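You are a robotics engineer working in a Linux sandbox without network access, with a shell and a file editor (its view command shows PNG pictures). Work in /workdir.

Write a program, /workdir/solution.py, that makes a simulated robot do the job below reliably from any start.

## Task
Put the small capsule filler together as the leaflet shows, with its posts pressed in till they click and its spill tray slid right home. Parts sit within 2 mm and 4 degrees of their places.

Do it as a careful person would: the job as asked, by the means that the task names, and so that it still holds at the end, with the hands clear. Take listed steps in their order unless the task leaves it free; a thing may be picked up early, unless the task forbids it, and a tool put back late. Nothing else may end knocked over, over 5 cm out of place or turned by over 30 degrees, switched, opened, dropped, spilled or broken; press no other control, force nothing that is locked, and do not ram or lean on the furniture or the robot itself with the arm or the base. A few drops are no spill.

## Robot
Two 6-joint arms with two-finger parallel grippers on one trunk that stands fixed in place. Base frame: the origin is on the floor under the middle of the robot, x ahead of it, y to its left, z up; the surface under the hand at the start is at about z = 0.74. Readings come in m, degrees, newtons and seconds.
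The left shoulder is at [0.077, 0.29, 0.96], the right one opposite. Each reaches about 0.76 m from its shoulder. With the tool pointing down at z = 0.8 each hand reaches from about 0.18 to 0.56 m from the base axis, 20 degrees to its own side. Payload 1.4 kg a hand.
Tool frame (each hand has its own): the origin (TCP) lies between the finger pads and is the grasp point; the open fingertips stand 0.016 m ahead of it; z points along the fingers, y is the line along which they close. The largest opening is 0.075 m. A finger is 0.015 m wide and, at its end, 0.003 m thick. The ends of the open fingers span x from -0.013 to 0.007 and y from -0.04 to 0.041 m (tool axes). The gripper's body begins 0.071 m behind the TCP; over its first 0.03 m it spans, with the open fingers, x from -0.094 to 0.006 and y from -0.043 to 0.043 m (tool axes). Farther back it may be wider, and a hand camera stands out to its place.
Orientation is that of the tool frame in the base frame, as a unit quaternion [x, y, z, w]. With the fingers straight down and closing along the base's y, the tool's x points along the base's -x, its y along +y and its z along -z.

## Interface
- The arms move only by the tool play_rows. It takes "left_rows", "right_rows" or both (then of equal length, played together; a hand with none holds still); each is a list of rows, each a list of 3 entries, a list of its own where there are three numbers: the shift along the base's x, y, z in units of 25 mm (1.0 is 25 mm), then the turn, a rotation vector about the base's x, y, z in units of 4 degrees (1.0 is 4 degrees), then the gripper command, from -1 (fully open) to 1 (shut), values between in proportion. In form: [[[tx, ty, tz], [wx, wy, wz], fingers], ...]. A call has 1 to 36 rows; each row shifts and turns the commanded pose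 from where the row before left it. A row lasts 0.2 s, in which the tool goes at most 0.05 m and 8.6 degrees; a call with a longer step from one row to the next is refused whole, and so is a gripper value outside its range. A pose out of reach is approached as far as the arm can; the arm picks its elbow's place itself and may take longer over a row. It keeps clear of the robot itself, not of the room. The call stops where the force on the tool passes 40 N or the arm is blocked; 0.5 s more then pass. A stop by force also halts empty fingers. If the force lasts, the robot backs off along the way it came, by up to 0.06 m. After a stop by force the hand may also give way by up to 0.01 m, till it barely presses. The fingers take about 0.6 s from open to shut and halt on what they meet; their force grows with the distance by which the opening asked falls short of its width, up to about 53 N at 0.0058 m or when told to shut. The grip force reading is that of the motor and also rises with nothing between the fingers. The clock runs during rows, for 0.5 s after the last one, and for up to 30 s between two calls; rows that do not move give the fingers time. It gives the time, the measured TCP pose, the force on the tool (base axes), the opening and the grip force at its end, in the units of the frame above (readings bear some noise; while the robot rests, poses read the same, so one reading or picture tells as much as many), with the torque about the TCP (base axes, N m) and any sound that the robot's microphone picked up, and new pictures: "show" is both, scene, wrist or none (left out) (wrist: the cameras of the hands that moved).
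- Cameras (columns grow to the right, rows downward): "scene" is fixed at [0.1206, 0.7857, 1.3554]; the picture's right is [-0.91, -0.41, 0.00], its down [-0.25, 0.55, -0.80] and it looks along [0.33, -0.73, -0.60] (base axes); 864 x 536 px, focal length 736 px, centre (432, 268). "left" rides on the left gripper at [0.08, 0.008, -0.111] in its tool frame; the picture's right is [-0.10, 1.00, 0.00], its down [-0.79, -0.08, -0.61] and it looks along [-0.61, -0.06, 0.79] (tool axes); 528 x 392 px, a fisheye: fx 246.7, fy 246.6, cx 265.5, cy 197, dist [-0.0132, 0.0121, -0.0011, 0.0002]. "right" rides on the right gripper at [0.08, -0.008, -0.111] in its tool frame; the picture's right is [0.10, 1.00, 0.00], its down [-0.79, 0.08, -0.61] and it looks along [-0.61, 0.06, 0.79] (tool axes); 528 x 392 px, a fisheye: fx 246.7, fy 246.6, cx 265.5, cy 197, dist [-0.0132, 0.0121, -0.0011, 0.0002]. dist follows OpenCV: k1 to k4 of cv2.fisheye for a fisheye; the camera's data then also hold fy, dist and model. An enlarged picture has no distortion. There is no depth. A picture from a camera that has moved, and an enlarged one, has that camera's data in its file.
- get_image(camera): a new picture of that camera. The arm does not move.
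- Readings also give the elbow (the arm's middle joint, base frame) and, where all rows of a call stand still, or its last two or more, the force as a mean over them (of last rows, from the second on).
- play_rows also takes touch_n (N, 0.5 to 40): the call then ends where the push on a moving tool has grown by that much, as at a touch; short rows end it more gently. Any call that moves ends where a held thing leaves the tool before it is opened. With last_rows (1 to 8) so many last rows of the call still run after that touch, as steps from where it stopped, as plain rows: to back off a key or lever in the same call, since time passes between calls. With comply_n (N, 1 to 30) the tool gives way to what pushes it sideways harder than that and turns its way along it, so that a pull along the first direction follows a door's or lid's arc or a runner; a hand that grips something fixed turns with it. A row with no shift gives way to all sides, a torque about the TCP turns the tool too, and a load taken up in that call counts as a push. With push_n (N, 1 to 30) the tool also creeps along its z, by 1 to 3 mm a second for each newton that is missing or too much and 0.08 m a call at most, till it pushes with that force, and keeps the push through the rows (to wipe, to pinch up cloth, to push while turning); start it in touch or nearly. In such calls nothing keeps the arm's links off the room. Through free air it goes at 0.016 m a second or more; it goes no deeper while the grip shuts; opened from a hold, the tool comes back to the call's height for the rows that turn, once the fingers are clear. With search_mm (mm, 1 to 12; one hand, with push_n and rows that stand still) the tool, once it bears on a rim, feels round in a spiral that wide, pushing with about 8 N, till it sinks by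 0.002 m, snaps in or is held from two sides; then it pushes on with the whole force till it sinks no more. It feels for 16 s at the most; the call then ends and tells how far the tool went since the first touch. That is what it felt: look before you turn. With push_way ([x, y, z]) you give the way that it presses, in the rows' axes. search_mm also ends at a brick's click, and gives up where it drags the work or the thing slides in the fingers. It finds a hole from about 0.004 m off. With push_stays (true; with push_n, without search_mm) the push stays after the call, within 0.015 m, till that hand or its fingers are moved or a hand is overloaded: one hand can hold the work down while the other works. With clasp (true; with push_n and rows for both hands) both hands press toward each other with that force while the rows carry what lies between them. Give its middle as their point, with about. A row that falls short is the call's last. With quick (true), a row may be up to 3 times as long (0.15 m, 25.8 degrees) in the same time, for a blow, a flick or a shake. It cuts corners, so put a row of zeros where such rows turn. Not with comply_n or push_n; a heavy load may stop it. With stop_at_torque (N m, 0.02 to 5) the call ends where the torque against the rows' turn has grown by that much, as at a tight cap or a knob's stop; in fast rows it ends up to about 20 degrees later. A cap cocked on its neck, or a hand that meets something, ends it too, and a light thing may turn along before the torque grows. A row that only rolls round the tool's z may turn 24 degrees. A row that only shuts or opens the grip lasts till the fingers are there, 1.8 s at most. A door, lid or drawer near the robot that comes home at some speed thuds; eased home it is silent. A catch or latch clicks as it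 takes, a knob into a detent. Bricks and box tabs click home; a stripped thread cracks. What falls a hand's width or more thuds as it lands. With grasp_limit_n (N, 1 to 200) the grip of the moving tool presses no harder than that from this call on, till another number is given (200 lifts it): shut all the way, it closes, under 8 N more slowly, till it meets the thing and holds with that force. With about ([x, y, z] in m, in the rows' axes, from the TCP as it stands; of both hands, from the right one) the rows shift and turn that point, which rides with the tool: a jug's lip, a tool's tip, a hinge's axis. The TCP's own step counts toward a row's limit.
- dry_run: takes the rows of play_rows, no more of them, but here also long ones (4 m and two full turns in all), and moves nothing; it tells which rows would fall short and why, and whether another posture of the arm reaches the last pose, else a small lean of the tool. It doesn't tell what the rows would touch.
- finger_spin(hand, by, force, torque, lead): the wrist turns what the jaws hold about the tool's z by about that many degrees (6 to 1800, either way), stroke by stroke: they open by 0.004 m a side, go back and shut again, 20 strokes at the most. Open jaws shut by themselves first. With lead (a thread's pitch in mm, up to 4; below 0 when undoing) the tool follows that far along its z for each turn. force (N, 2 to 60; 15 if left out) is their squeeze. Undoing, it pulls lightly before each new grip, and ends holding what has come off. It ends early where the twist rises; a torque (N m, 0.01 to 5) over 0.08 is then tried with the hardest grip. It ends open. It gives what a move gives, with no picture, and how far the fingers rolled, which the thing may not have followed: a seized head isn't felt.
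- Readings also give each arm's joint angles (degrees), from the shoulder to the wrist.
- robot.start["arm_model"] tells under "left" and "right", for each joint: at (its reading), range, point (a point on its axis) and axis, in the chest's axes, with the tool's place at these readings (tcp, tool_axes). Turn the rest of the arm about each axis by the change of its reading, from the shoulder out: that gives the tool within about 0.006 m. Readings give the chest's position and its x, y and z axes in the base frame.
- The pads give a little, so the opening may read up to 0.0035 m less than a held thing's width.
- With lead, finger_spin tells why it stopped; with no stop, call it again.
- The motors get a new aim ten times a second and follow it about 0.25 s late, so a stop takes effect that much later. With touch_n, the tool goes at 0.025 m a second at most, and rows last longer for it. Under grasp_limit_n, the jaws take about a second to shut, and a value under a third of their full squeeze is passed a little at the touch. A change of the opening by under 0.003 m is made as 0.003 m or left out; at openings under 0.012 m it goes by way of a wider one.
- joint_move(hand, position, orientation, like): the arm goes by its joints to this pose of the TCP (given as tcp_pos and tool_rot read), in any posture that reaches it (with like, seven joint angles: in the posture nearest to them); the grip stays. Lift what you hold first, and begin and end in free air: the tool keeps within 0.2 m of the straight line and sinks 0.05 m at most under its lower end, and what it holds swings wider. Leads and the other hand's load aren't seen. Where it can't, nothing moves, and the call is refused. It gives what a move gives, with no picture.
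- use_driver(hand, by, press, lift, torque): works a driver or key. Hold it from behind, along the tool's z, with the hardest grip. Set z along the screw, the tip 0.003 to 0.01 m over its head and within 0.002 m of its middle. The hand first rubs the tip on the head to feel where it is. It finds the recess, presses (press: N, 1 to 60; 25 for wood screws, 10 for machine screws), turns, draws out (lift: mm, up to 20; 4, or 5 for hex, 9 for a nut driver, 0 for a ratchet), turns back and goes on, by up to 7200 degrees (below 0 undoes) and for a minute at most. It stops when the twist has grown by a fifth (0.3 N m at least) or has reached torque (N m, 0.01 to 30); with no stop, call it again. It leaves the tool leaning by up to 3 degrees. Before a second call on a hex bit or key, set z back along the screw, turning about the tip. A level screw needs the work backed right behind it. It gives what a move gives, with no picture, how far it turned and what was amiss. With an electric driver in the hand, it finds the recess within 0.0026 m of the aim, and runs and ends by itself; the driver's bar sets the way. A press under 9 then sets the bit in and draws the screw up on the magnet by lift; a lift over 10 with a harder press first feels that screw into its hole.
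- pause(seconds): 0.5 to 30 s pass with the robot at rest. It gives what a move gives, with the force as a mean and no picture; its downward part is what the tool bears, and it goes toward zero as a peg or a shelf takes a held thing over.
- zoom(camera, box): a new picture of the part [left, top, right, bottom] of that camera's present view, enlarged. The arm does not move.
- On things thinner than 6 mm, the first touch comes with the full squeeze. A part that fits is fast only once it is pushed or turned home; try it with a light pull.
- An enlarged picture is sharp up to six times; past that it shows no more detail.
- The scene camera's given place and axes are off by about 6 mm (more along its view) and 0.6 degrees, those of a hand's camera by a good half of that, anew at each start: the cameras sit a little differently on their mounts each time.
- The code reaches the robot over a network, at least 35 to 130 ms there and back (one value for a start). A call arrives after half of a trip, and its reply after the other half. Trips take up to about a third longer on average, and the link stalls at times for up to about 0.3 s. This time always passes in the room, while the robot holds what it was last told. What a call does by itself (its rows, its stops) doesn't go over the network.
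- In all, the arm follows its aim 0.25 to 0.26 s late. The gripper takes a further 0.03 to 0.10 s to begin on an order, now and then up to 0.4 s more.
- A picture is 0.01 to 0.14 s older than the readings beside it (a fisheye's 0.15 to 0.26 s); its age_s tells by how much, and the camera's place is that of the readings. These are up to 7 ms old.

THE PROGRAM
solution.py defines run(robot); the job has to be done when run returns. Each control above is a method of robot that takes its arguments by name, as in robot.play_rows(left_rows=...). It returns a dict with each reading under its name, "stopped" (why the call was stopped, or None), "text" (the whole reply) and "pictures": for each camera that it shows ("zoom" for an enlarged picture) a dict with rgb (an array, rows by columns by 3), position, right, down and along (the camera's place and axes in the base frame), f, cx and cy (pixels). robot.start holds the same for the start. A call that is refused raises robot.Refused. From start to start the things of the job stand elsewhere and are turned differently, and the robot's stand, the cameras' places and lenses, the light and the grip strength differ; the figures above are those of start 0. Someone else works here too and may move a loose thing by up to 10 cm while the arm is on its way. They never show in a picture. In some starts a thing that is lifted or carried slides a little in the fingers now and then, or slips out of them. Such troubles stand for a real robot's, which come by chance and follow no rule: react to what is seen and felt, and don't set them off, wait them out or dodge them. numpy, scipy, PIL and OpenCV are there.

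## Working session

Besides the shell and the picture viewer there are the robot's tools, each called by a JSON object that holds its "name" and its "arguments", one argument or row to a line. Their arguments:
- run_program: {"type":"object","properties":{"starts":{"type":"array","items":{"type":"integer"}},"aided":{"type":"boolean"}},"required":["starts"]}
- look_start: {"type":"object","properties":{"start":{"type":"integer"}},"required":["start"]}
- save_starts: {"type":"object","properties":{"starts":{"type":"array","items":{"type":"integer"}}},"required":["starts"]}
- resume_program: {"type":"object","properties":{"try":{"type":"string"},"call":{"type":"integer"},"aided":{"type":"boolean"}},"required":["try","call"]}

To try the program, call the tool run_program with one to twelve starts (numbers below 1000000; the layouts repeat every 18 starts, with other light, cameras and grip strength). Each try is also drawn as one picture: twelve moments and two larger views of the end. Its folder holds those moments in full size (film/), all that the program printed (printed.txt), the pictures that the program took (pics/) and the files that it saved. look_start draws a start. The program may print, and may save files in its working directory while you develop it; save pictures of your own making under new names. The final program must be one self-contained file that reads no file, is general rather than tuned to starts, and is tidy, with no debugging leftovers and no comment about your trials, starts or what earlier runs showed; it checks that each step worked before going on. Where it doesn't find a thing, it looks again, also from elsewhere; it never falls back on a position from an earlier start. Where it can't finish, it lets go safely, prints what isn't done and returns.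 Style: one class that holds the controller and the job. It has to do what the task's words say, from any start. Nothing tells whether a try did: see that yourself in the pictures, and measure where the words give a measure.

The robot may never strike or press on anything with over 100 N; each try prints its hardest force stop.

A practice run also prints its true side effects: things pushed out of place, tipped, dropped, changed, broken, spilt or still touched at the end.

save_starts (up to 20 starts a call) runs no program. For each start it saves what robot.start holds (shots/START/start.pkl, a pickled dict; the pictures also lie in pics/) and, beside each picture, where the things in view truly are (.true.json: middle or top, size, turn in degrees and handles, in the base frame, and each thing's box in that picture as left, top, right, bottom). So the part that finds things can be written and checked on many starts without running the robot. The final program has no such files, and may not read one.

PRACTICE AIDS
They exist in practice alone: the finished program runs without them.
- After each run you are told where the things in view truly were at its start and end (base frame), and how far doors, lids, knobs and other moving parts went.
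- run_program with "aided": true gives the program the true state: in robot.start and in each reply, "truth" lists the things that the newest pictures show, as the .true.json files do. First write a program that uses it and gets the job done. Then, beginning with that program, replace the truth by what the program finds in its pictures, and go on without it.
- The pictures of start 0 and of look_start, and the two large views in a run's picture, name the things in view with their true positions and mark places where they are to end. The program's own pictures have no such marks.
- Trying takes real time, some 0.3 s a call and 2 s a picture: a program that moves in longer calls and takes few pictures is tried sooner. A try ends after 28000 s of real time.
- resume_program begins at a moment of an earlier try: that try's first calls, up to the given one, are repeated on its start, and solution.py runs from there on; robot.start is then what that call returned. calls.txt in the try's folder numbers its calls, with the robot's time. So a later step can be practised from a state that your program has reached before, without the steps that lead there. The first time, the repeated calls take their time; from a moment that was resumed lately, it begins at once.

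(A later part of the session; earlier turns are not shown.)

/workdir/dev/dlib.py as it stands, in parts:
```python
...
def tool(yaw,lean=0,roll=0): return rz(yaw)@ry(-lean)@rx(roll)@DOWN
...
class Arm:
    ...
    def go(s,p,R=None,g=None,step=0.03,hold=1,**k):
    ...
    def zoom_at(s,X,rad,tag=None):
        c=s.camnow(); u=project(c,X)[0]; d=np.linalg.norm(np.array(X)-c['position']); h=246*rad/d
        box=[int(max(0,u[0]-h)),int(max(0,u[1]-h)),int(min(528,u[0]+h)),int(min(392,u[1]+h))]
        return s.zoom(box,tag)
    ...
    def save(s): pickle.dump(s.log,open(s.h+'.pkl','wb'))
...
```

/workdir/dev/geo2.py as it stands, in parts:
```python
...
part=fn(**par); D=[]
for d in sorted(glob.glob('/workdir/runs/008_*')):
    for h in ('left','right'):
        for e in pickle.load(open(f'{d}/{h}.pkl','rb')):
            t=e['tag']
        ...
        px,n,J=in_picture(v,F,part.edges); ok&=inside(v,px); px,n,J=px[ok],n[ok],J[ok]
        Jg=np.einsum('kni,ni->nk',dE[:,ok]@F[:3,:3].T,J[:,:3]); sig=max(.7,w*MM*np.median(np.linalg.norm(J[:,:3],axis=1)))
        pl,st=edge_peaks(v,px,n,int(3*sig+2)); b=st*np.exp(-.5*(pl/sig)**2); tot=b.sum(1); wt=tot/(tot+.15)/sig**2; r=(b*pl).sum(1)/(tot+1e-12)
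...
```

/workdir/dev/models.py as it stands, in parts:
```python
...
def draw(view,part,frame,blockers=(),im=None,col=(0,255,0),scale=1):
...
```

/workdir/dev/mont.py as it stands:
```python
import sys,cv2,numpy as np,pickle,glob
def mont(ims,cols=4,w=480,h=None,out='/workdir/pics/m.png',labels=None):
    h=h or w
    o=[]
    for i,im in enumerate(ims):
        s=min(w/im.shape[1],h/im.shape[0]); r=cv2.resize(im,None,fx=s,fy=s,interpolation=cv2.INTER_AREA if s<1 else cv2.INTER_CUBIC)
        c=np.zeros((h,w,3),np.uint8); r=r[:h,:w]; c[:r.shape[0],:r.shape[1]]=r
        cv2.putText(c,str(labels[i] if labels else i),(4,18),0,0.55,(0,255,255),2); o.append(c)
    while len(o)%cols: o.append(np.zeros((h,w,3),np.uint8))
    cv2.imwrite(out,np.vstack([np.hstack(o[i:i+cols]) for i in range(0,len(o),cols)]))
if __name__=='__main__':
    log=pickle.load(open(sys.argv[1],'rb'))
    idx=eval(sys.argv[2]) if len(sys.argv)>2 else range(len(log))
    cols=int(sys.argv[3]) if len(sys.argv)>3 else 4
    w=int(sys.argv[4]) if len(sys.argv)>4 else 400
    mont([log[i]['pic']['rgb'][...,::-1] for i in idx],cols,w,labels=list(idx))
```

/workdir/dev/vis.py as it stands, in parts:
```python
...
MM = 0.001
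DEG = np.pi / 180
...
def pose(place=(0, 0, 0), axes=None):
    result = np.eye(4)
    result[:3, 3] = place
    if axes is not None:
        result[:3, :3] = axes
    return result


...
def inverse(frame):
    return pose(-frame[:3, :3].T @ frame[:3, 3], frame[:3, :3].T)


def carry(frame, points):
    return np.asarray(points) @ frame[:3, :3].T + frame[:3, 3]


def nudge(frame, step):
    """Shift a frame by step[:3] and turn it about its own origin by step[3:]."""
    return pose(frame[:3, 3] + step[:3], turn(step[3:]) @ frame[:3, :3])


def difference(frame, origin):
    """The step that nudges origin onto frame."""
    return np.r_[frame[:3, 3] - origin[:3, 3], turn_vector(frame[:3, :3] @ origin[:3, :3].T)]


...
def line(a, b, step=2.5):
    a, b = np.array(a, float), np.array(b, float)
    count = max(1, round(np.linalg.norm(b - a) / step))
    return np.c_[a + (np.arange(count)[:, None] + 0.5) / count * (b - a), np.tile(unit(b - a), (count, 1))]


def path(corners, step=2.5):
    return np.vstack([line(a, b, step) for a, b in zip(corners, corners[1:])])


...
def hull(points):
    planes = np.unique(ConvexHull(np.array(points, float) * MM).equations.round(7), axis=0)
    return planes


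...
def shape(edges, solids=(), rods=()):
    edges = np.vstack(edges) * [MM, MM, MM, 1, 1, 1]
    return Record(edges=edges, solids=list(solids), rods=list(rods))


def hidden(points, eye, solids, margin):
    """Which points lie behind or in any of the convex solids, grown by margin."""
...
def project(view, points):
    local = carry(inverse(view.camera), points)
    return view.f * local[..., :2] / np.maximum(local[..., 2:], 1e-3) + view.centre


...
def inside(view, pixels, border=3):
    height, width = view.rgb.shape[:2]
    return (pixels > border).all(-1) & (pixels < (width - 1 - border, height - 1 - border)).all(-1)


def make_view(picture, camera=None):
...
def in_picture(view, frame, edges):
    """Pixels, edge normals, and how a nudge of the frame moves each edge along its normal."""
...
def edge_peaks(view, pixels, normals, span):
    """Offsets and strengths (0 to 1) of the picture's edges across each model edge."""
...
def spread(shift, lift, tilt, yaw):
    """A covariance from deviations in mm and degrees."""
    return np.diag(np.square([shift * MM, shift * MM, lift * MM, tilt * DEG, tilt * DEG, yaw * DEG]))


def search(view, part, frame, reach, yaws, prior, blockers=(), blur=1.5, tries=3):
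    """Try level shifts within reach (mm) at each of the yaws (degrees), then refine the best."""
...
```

View /workdir/pics/m.png

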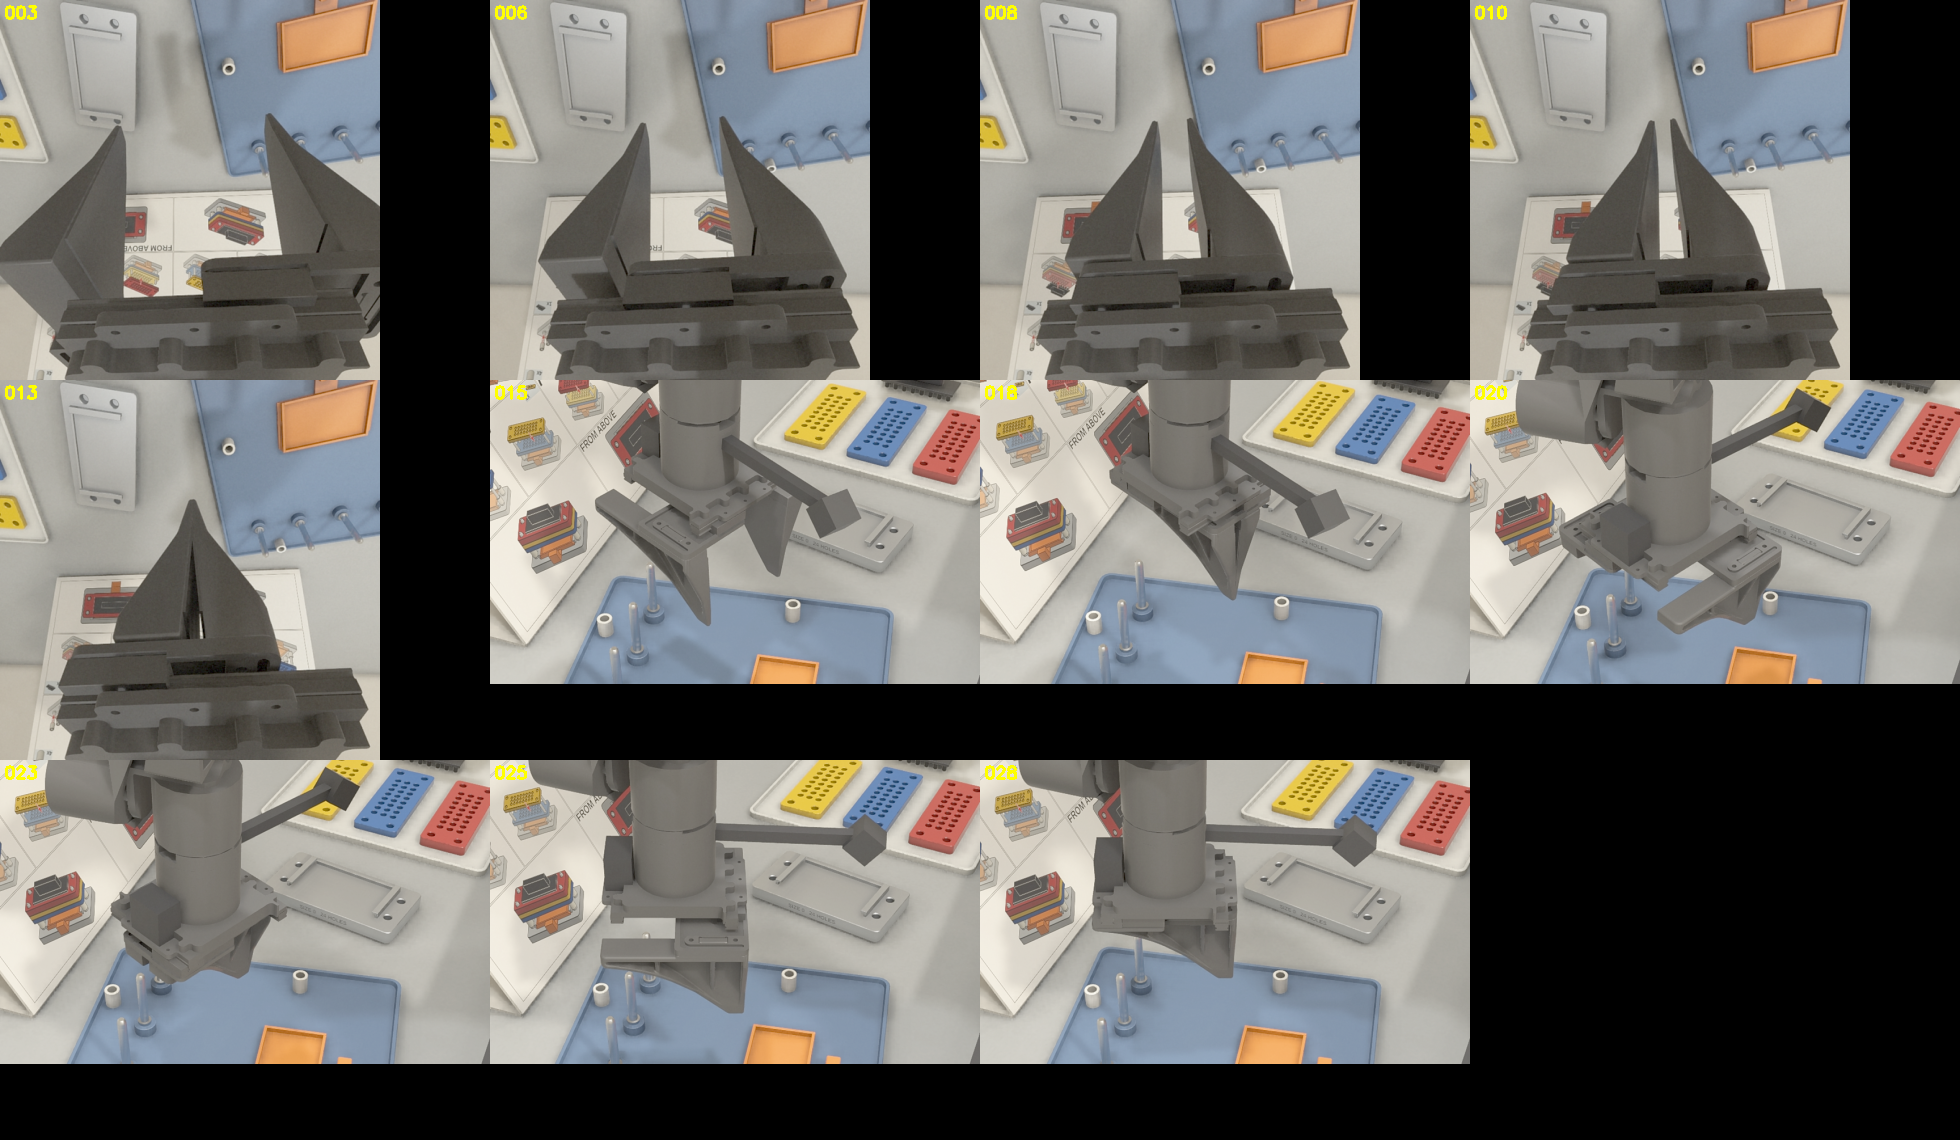

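```bash
cd /workdir; cat > solution.py <<'E'
import sys; sys.path.insert(0,'/workdir/dev')
from kin import *
def run(robot):
    L=Arm(robot,'left');R=Arm(robot,'right')
    R.go([0.32,-0.3,0.96],tool(0))
    L.go([0.38,0.12,0.92],tool(-30));L.go([0.38,0.12,0.80],tool(-30))
    R.go([0.30,-0.1,0.93],tool(50,40));R.go([0.32,-0.01,0.87],tool(55,55))
    print(R.r['text'])
    for yaw in (-30,60,-120):
        for g in (0.6,1):
            L.go([0.38,0.12,0.80],tool(yaw),g,hold=6); R.r=L.r
            R.zoom_at(L.pos+[0,0,0.025],0.06,dict(L=L.pos,R=L.rot))
            R.zoom_at(L.pos+[0,0,0.0],0.025,dict(L=L.pos,R=L.rot))
    R.save()
E
```

```text
(no output)
```

{"name": "run_program", "arguments": {
  "starts": [1],
  "aided": true
}}

```text
start 1: the program ran to its end; ended at 32 s after 23 calls; force stops 0; side effects: none; picture: runs/011_start1/film.png
truly, at the start (base frame, m): filler base middle [0.441, -0.068, 0.751], turned 99.0 degrees; spill tray middle [0.383, 0.217, 0.753], turned -81.0 degrees; spacer middle [0.494, 0.196, 0.753], turned -67.0 degrees; spacer middle [0.529, 0.352, 0.753], turned -164.0 degrees; spacer middle [0.468, 0.141, 0.753], turned -61.0 degrees; spacer middle [0.343, 0.122, 0.753], turned -113.0 degrees; narrow body plate middle [0.454, -0.298, 0.748], turned -82.0 degrees; narrow middle plate middle [0.535, -0.286, 0.748], turned -82.0 degrees; narrow capping plate middle [0.373, -0.31, 0.75], turned -82.0 degrees; narrow tamper middle [0.375, -0.461, 0.761], turned 6.0 degrees; guide post middle [0.516, 0.323, 0.777], turned -81.0 degrees; guide post middle [0.525, 0.268, 0.777], turned -81.0 degrees; guide post middle [0.533, 0.212, 0.777], turned -81.0 degrees; guide post middle [0.542, 0.157, 0.777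], turned -81.0 degrees; plate tray middle [0.459, -0.333, 0.744], turned -82.0 degrees; post tray middle [0.445, 0.227, 0.747], turned -81.0 degrees
truly, at the end (base frame, m): filler base middle [0.441, -0.068, 0.751], turned 99.0 degrees; spill tray middle [0.383, 0.217, 0.753], turned -81.0 degrees; spacer middle [0.494, 0.196, 0.753], turned -67.0 degrees; spacer middle [0.529, 0.352, 0.753], turned -164.0 degrees; spacer middle [0.468, 0.141, 0.753], turned -61.0 degrees; spacer middle [0.343, 0.122, 0.753], turned -113.0 degrees; narrow body plate middle [0.454, -0.298, 0.748], turned -82.0 degrees; narrow middle plate middle [0.535, -0.286, 0.748], turned -82.0 degrees; narrow capping plate middle [0.373, -0.31, 0.75], turned -82.0 degrees; narrow tamper middle [0.375, -0.461, 0.761], turned 6.0 degrees; guide post middle [0.516, 0.323, 0.777], turned -81.0 degrees; guide post middle [0.525, 0.268, 0.777], turned -81.0 degrees; guide post middle [0.533, 0.212, 0.777], turned -81.0 degrees; guide post middle [0.542, 0.157, 0.777], turned -81.0 degrees; post tray middle [0.445, 0.227, 0.747], turned -81.0 degrees; plate tray middle [0.459, -0.333, 0.744], turned -82.0 degrees
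time: 10.8
left_tcp_pos: [0.3823, 0.1193, 0.8051]
left_tool_rot: [0.259, 0.966, -0.002, 0.006]
left_wrist_force: [-0.1, 0.7, 2.8]
left_wrist_torque: [0.05, 0.02, -0.01]
left_finger_gap: 0.0749
left_gripper_force: 0.0
left_joint angles: [29.4, 39.4, 0.0, 92.3, 47.6, 89.9, -0.7]
left_elbow: [0.2231, 0.2079, 1.164]
right_tcp_pos: [0.3224, -0.0094, 0.8746]
right_tool_rot: [-0.409, 0.785, 0.214, 0.414]
right_wrist_force: [1.2, -1.2, 2.3]
right_wrist_torque: [-0.01, 0.02, 0.05]
right_finger_gap: 0.0749
right_gripper_force: 0.1
right_joint angles: [45.2, 4.1, 0.0, 143.9, -23.1, 82.1, -5.6]
right_elbow: [0.0869, -0.2719, 1.2231]
right joints allow a turn about the tool's z of: [120.0, -110.0]
chest position: [-0.0, -0.0, 0.96]
chest axes: [[1.0, 0.0, 0.0], [0.0, 1.0, 0.0], [0.0, 0.0, 1.0]]
```

```bash
cd /workdir; python3 - <<'E'
import sys,glob,cv2,numpy as np,pickle
sys.path.insert(0,'dev')
from mont import mont
L=pickle.load(open('runs/011_start1/right.pkl','rb'))
ims=[(255*(e['pic']['rgb'][::-1,::-1,::-1]/255.)**0.55).astype(np.uint8) for e in L]
mont(ims,4,490)
E
```

```text
(no output)
```

View /workdir/pics/m.png

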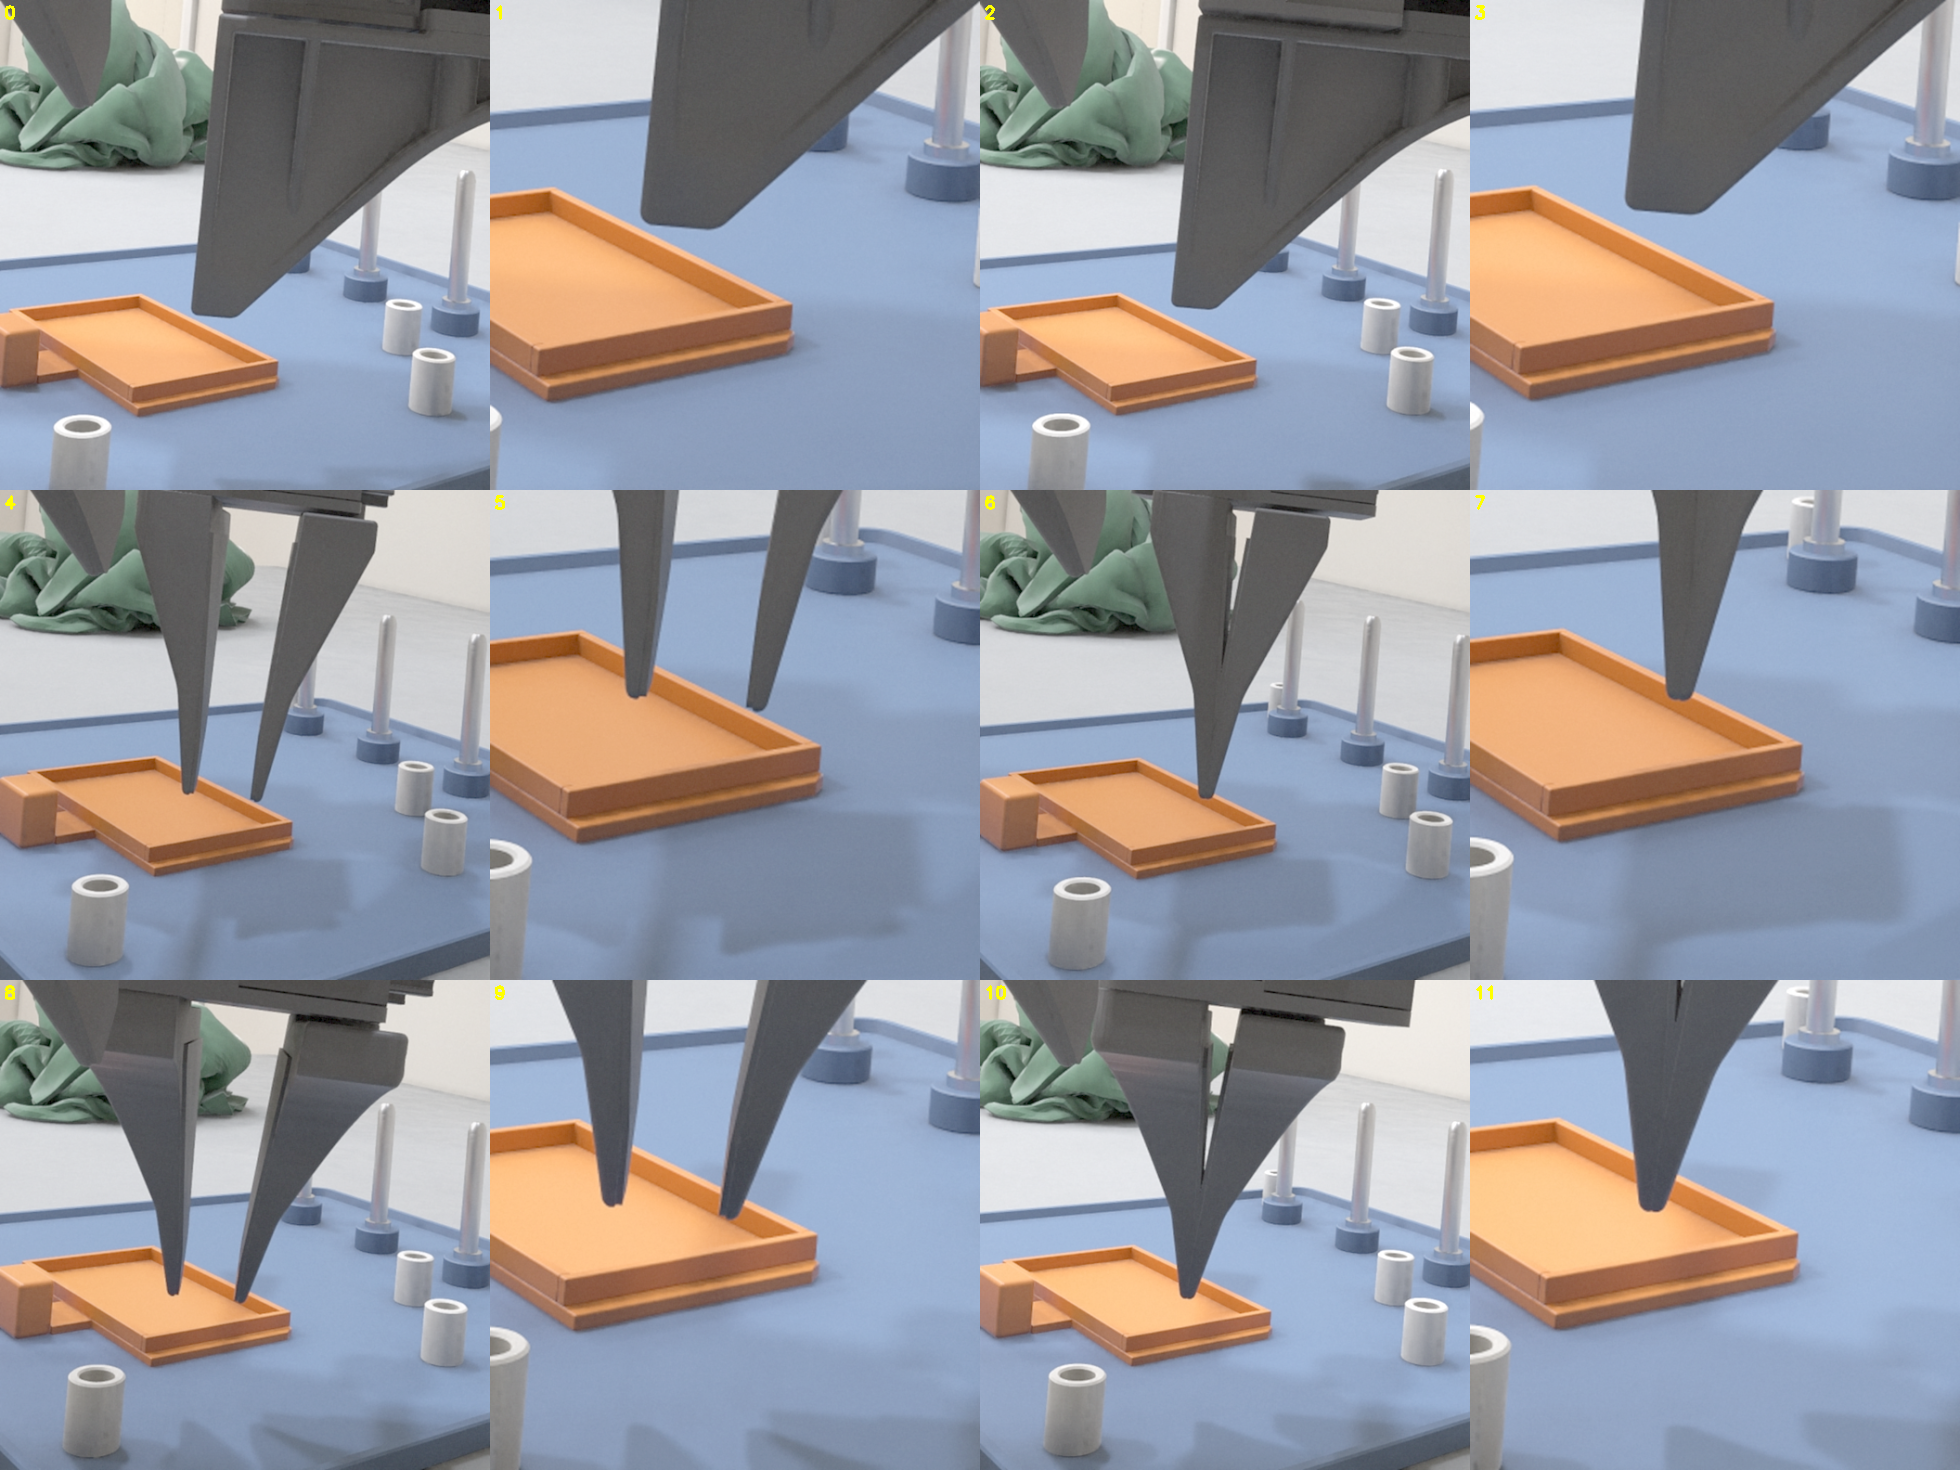

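```bash
cd /workdir; python3 - <<'E'
import sys,glob,cv2,numpy as np,pickle
sys.path.insert(0,'dev')
from mont import mont
from vis import *
L=pickle.load(open('runs/011_start1/right.pkl','rb'))
ims=[]
for i,ax,off in((2,0,0),(4,1,0.005),(6,1,0.005)):
    e=L[i];v=make_view(e['pic']);T=pose(e['tag']['L'],e['tag']['R'])
    u=(np.arange(900)-450)*0.125; w=(np.arange(900))*0.125-85
    U,W=np.meshgrid(u,w);P=np.zeros((900,900,3));P[...,ax]=U*MM;P[...,2]=W*MM;P[...,1-ax]=off
    px=project(v,carry(T,P)).astype(np.float32)
    im=cv2.remap((255*(v.rgb[...,::-1]/255.)**0.55).astype(np.uint8),px[...,0],px[...,1],cv2.INTER_CUBIC)
    for k in range(-50,60,10): cv2.line(im,(450+k*8,0),(450+k*8,900),(0,255,0),1); cv2.putText(im,str(k),(452+k*8,890),0,.5,(0,0,255),1)
    for k in range(-80,30,10): cv2.line(im,(0,(k+85)*8),(900,(k+85)*8),(0,255,0),1); cv2.putText(im,str(k),(2,(k+85)*8),0,.5,(0,0,255),1)
    ims.append(im)
cv2.imwrite('pics/m.png',np.hstack([ims[0],ims[1][:,150:750],ims[2][:,200:700]]))
E
```

```text
(no output)
```

View /workdir/pics/m.png

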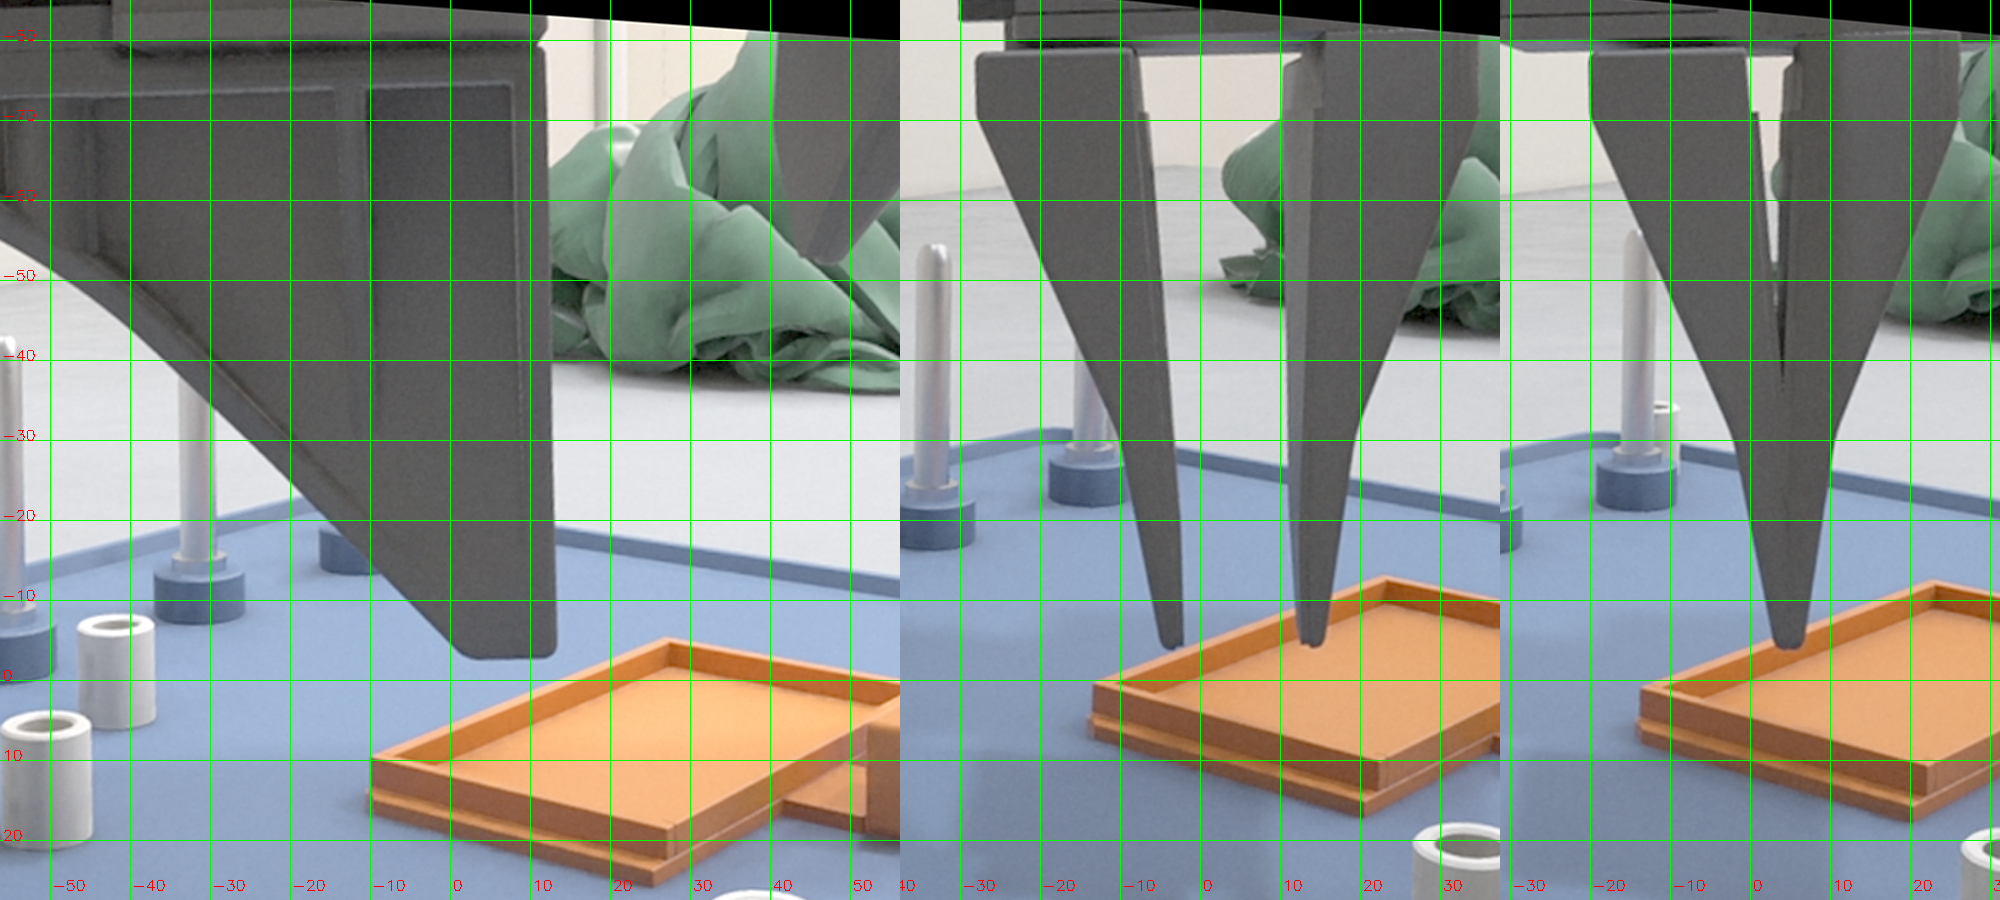

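```bash
cd /workdir; cat > dev/geo3.py <<'E'
import sys; sys.path.insert(0,'/workdir/dev')
from models import *
import pickle,time,inspect,glob
from mont import mont
np.set_printoptions(precision=2,suppress=True,linewidth=200)
def finger_shape(gap,i0=-0.5,i1=1.1,i2=3.3,o0=2.0,o1=6.7,o2=23,xb=-5,xb1=-31,xb2=-80,xf=7,xf2=6,tip=16):
    rows=[(tip,xf,xb,i0,o0),(-11,(2*xf+xf2)/3,xb1,i1,o1),(-50,xf2,xb2,i2,o2)]
    e=[];sol=[]
    for s in (1,-1):
        c=[[(x,s*(gap/2+y),z) for x,y in ((f,i),(f,o),(b,o),(b,i))] for z,f,b,i,o in rows]
        e+=[path([r[1] for r in c],1.5),path([r[3] for r in c[:2]],1.5),line(c[0][0],c[0][1],0.6),line(c[0][0],c[0][3],1.5)]
        sol+=[hull(c[0]+c[1]),hull(c[1]+c[2])]
    return shape(e,sol)
if __name__=='__main__':
  D=[]
  for d in sorted(glob.glob('/workdir/runs/008_*')):
    for h in ('left','right'):
        V=[]
        for e in pickle.load(open(f'{d}/{h}.pkl','rb')):
            if e['tag']=='fingers':
                r=e['r'];T=pose(r[h+'_tcp_pos'],Rotation.from_quat(r[h+'_tool_rot']).as_matrix())
                v=make_view(e['pic']); v.camera=inverse(T)@v.camera; V.append((v,r[h+'_finger_gap']*1000))
        V=[V[0],V[2],V[3],V[4]]
        F=np.eye(4)
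        f=search(V[2][0],finger_shape(V[2][1]),F,8,[0],spread(4,4,.4,.4),blur=1.5)
        D.append([V,f.frame,f.score]); print(d[-7:],h,V[0][0].camera[:3,3]*1000,[g for v,g in V],round(f.score,2),difference(f.frame,F)/[MM,MM,MM,DEG,DEG,DEG])
  par={k:float(v.default) for k,v in inspect.signature(finger_shape).parameters.items() if k!='gap'}
  keys=[k for k in par if k not in('tip','xf','xb2','i2','xf2')]
  P=np.linalg.inv(spread(3,3,.4,.4))
  for it,w in enumerate([1.5,1.5,1,1,0.6,0.6,0.4,0.4,0.3,0.3,0.2,0.2,0.2]):
    H=np.eye(len(keys))*1.; g=np.zeros(len(keys)); back=[]
    for d in D:
        F=d[1]; A=np.zeros((6+len(keys),)*2); b_=np.zeros(6+len(keys)); sc=[]
        for v,gap in d[0]:
            part=finger_shape(gap,**par)
            dE=np.array([(finger_shape(gap,**{**par,k:par[k]+1e-5}).edges[:,:3]-part.edges[:,:3])/1e-5 for k in keys])
            ok=~hidden(part.edges[:,:3],carry(inverse(F),v.camera[:3,3]),part.solids,-0.15*MM)
            px,n,J=in_picture(v,F,part.edges); ok&=inside(v,px); px,n,J=px[ok],n[ok],J[ok]
            Jg=np.einsum('kni,ni->nk',dE[:,ok]@F[:3,:3].T,J[:,:3]); sig=max(.7,w*MM*np.median(np.linalg.norm(J[:,:3],axis=1)))
            pl,st=edge_peaks(v,px,n,int(3*sig+2)); b=st*np.exp(-.5*(pl/sig)**2); tot=b.sum(1); wt=tot/(tot+.15)/sig**2; r=(b*pl).sum(1)/(tot+1e-12)
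            JJ=np.c_[J,Jg];A+=JJ.T@(JJ*wt[:,None]);b_+=JJ.T@(wt*r); sc.append(b.max(1).mean())
        A[:6,:6]+=P;b_[:6]-=P@difference(F,np.eye(4)); S=np.linalg.solve(A[:6,:6],A[:6,6:]).T
        H+=A[6:,6:]-S@A[:6,6:]; g+=b_[6:]-S@b_[:6]; back.append((A,b_)); d[2]=np.mean(sc)
    x=np.linalg.solve(H,g)
    for k,dx in zip(keys,x): par[k]+=dx
    for d,(A,b_) in zip(D,back): d[1]=nudge(d[1],np.linalg.solve(A[:6,:6],b_[:6]-A[:6,6:]@x))
  print({k:round(float(v),2) for k,v in par.items()})
  for d in D: print(round(d[2],2),difference(d[1],np.eye(4))/[MM,MM,MM,DEG,DEG,DEG])
  mont([draw(v,finger_shape(g,**par),d[1],scale=2)[200:800,230:830] for d in D[:3] for v,g in d[0]],4,490)
E
python3 dev/geo3.py
```

```text
_start0 left [  81.49    7.97 -110.9 ] [75.0, 38.0, 19.0, 8.0] 0.54 [ 3.31  1.62 -4.39 -0.05 -0.39  0.46]
_start0 right [  80.23   -7.32 -111.18] [75.0, 38.0, 19.0, 8.0] 0.56 [ 5.18  1.27 -0.45  0.02 -0.33 -0.5 ]
start10 left [  78.99    7.85 -111.2 ] [74.89999999999999, 38.1, 18.9, 8.0] 0.57 [ 2.3   3.79 -3.09 -0.03 -0.52  0.2 ]
start10 right [  80.68   -7.74 -110.51] [74.89999999999999, 38.1, 18.9, 8.0] 0.61 [ 4.23  1.73 -4.32 -0.34 -0.41 -0.4 ]
start12 left [  81.12    6.79 -111.32] [75.0, 38.1, 19.0, 8.1] 0.61 [-2.37  3.6  -4.27 -0.04 -0.24  0.07]
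start12 right [  80.92   -7.94 -110.92] [75.0, 38.1, 19.0, 8.1] 0.64 [ 3.29  2.21 -7.25  0.2  -0.45 -0.02]
start13 left [  79.14    7.12 -111.29] [75.0, 38.1, 19.0, 8.0] 0.56 [ 4.2  -0.62 -5.87  0.33 -0.43  0.43]
start13 right [  80.38   -8.13 -110.92] [75.0, 38.1, 19.0, 8.0] 0.56 [ 2.16 -0.93 -1.8  -0.11 -0.08 -0.63]
_start2 left [  79.4     8.83 -110.93] [74.89999999999999, 38.0, 19.0, 8.1] 0.6 [ 1.62  3.3  -3.38  0.1  -0.37  0.21]
_start2 right [  80.19   -7.85 -110.65] [74.89999999999999, 38.0, 19.0, 8.1] 0.65 [-3.57 -0.95 -2.54  0.24 -0.96  0.58]
{'i0': -0.01, 'i1': 0.64, 'i2': 3.3, 'o0': 2.72, 'o1': 7.63, 'o2': 24.08, 'xb': -5.33, 'xb1': -28.92, 'xb2': -80.0, 'xf': 7.0, 'xf2': 6.0, 'tip': 16.0}
0.8 [ 1.73  1.48 -4.61 -0.   -1.01  0.43]
0.74 [ 3.52  1.42 -0.32 -0.04 -0.74 -0.48]
0.75 [ 0.61  3.64 -3.01  0.01 -0.99  0.33]
0.74 [ 2.58  2.   -4.08 -0.29 -0.79  0.3 ]
0.75 [-3.8   3.56 -4.85 -0.22 -0.66 -0.23]
0.79 [-0.46  2.76 -2.79 -0.   -0.36 -0.64]
0.76 [ 2.67 -0.76 -6.38  0.33 -1.07  0.53]
0.76 [ 0.45 -0.69 -1.94 -0.07 -0.63 -0.18]
0.77 [ 0.03  3.11 -3.6   0.16 -0.95  0.11]
0.75 [-8.1  -0.53  3.44  0.1  -0.78  0.08]
```

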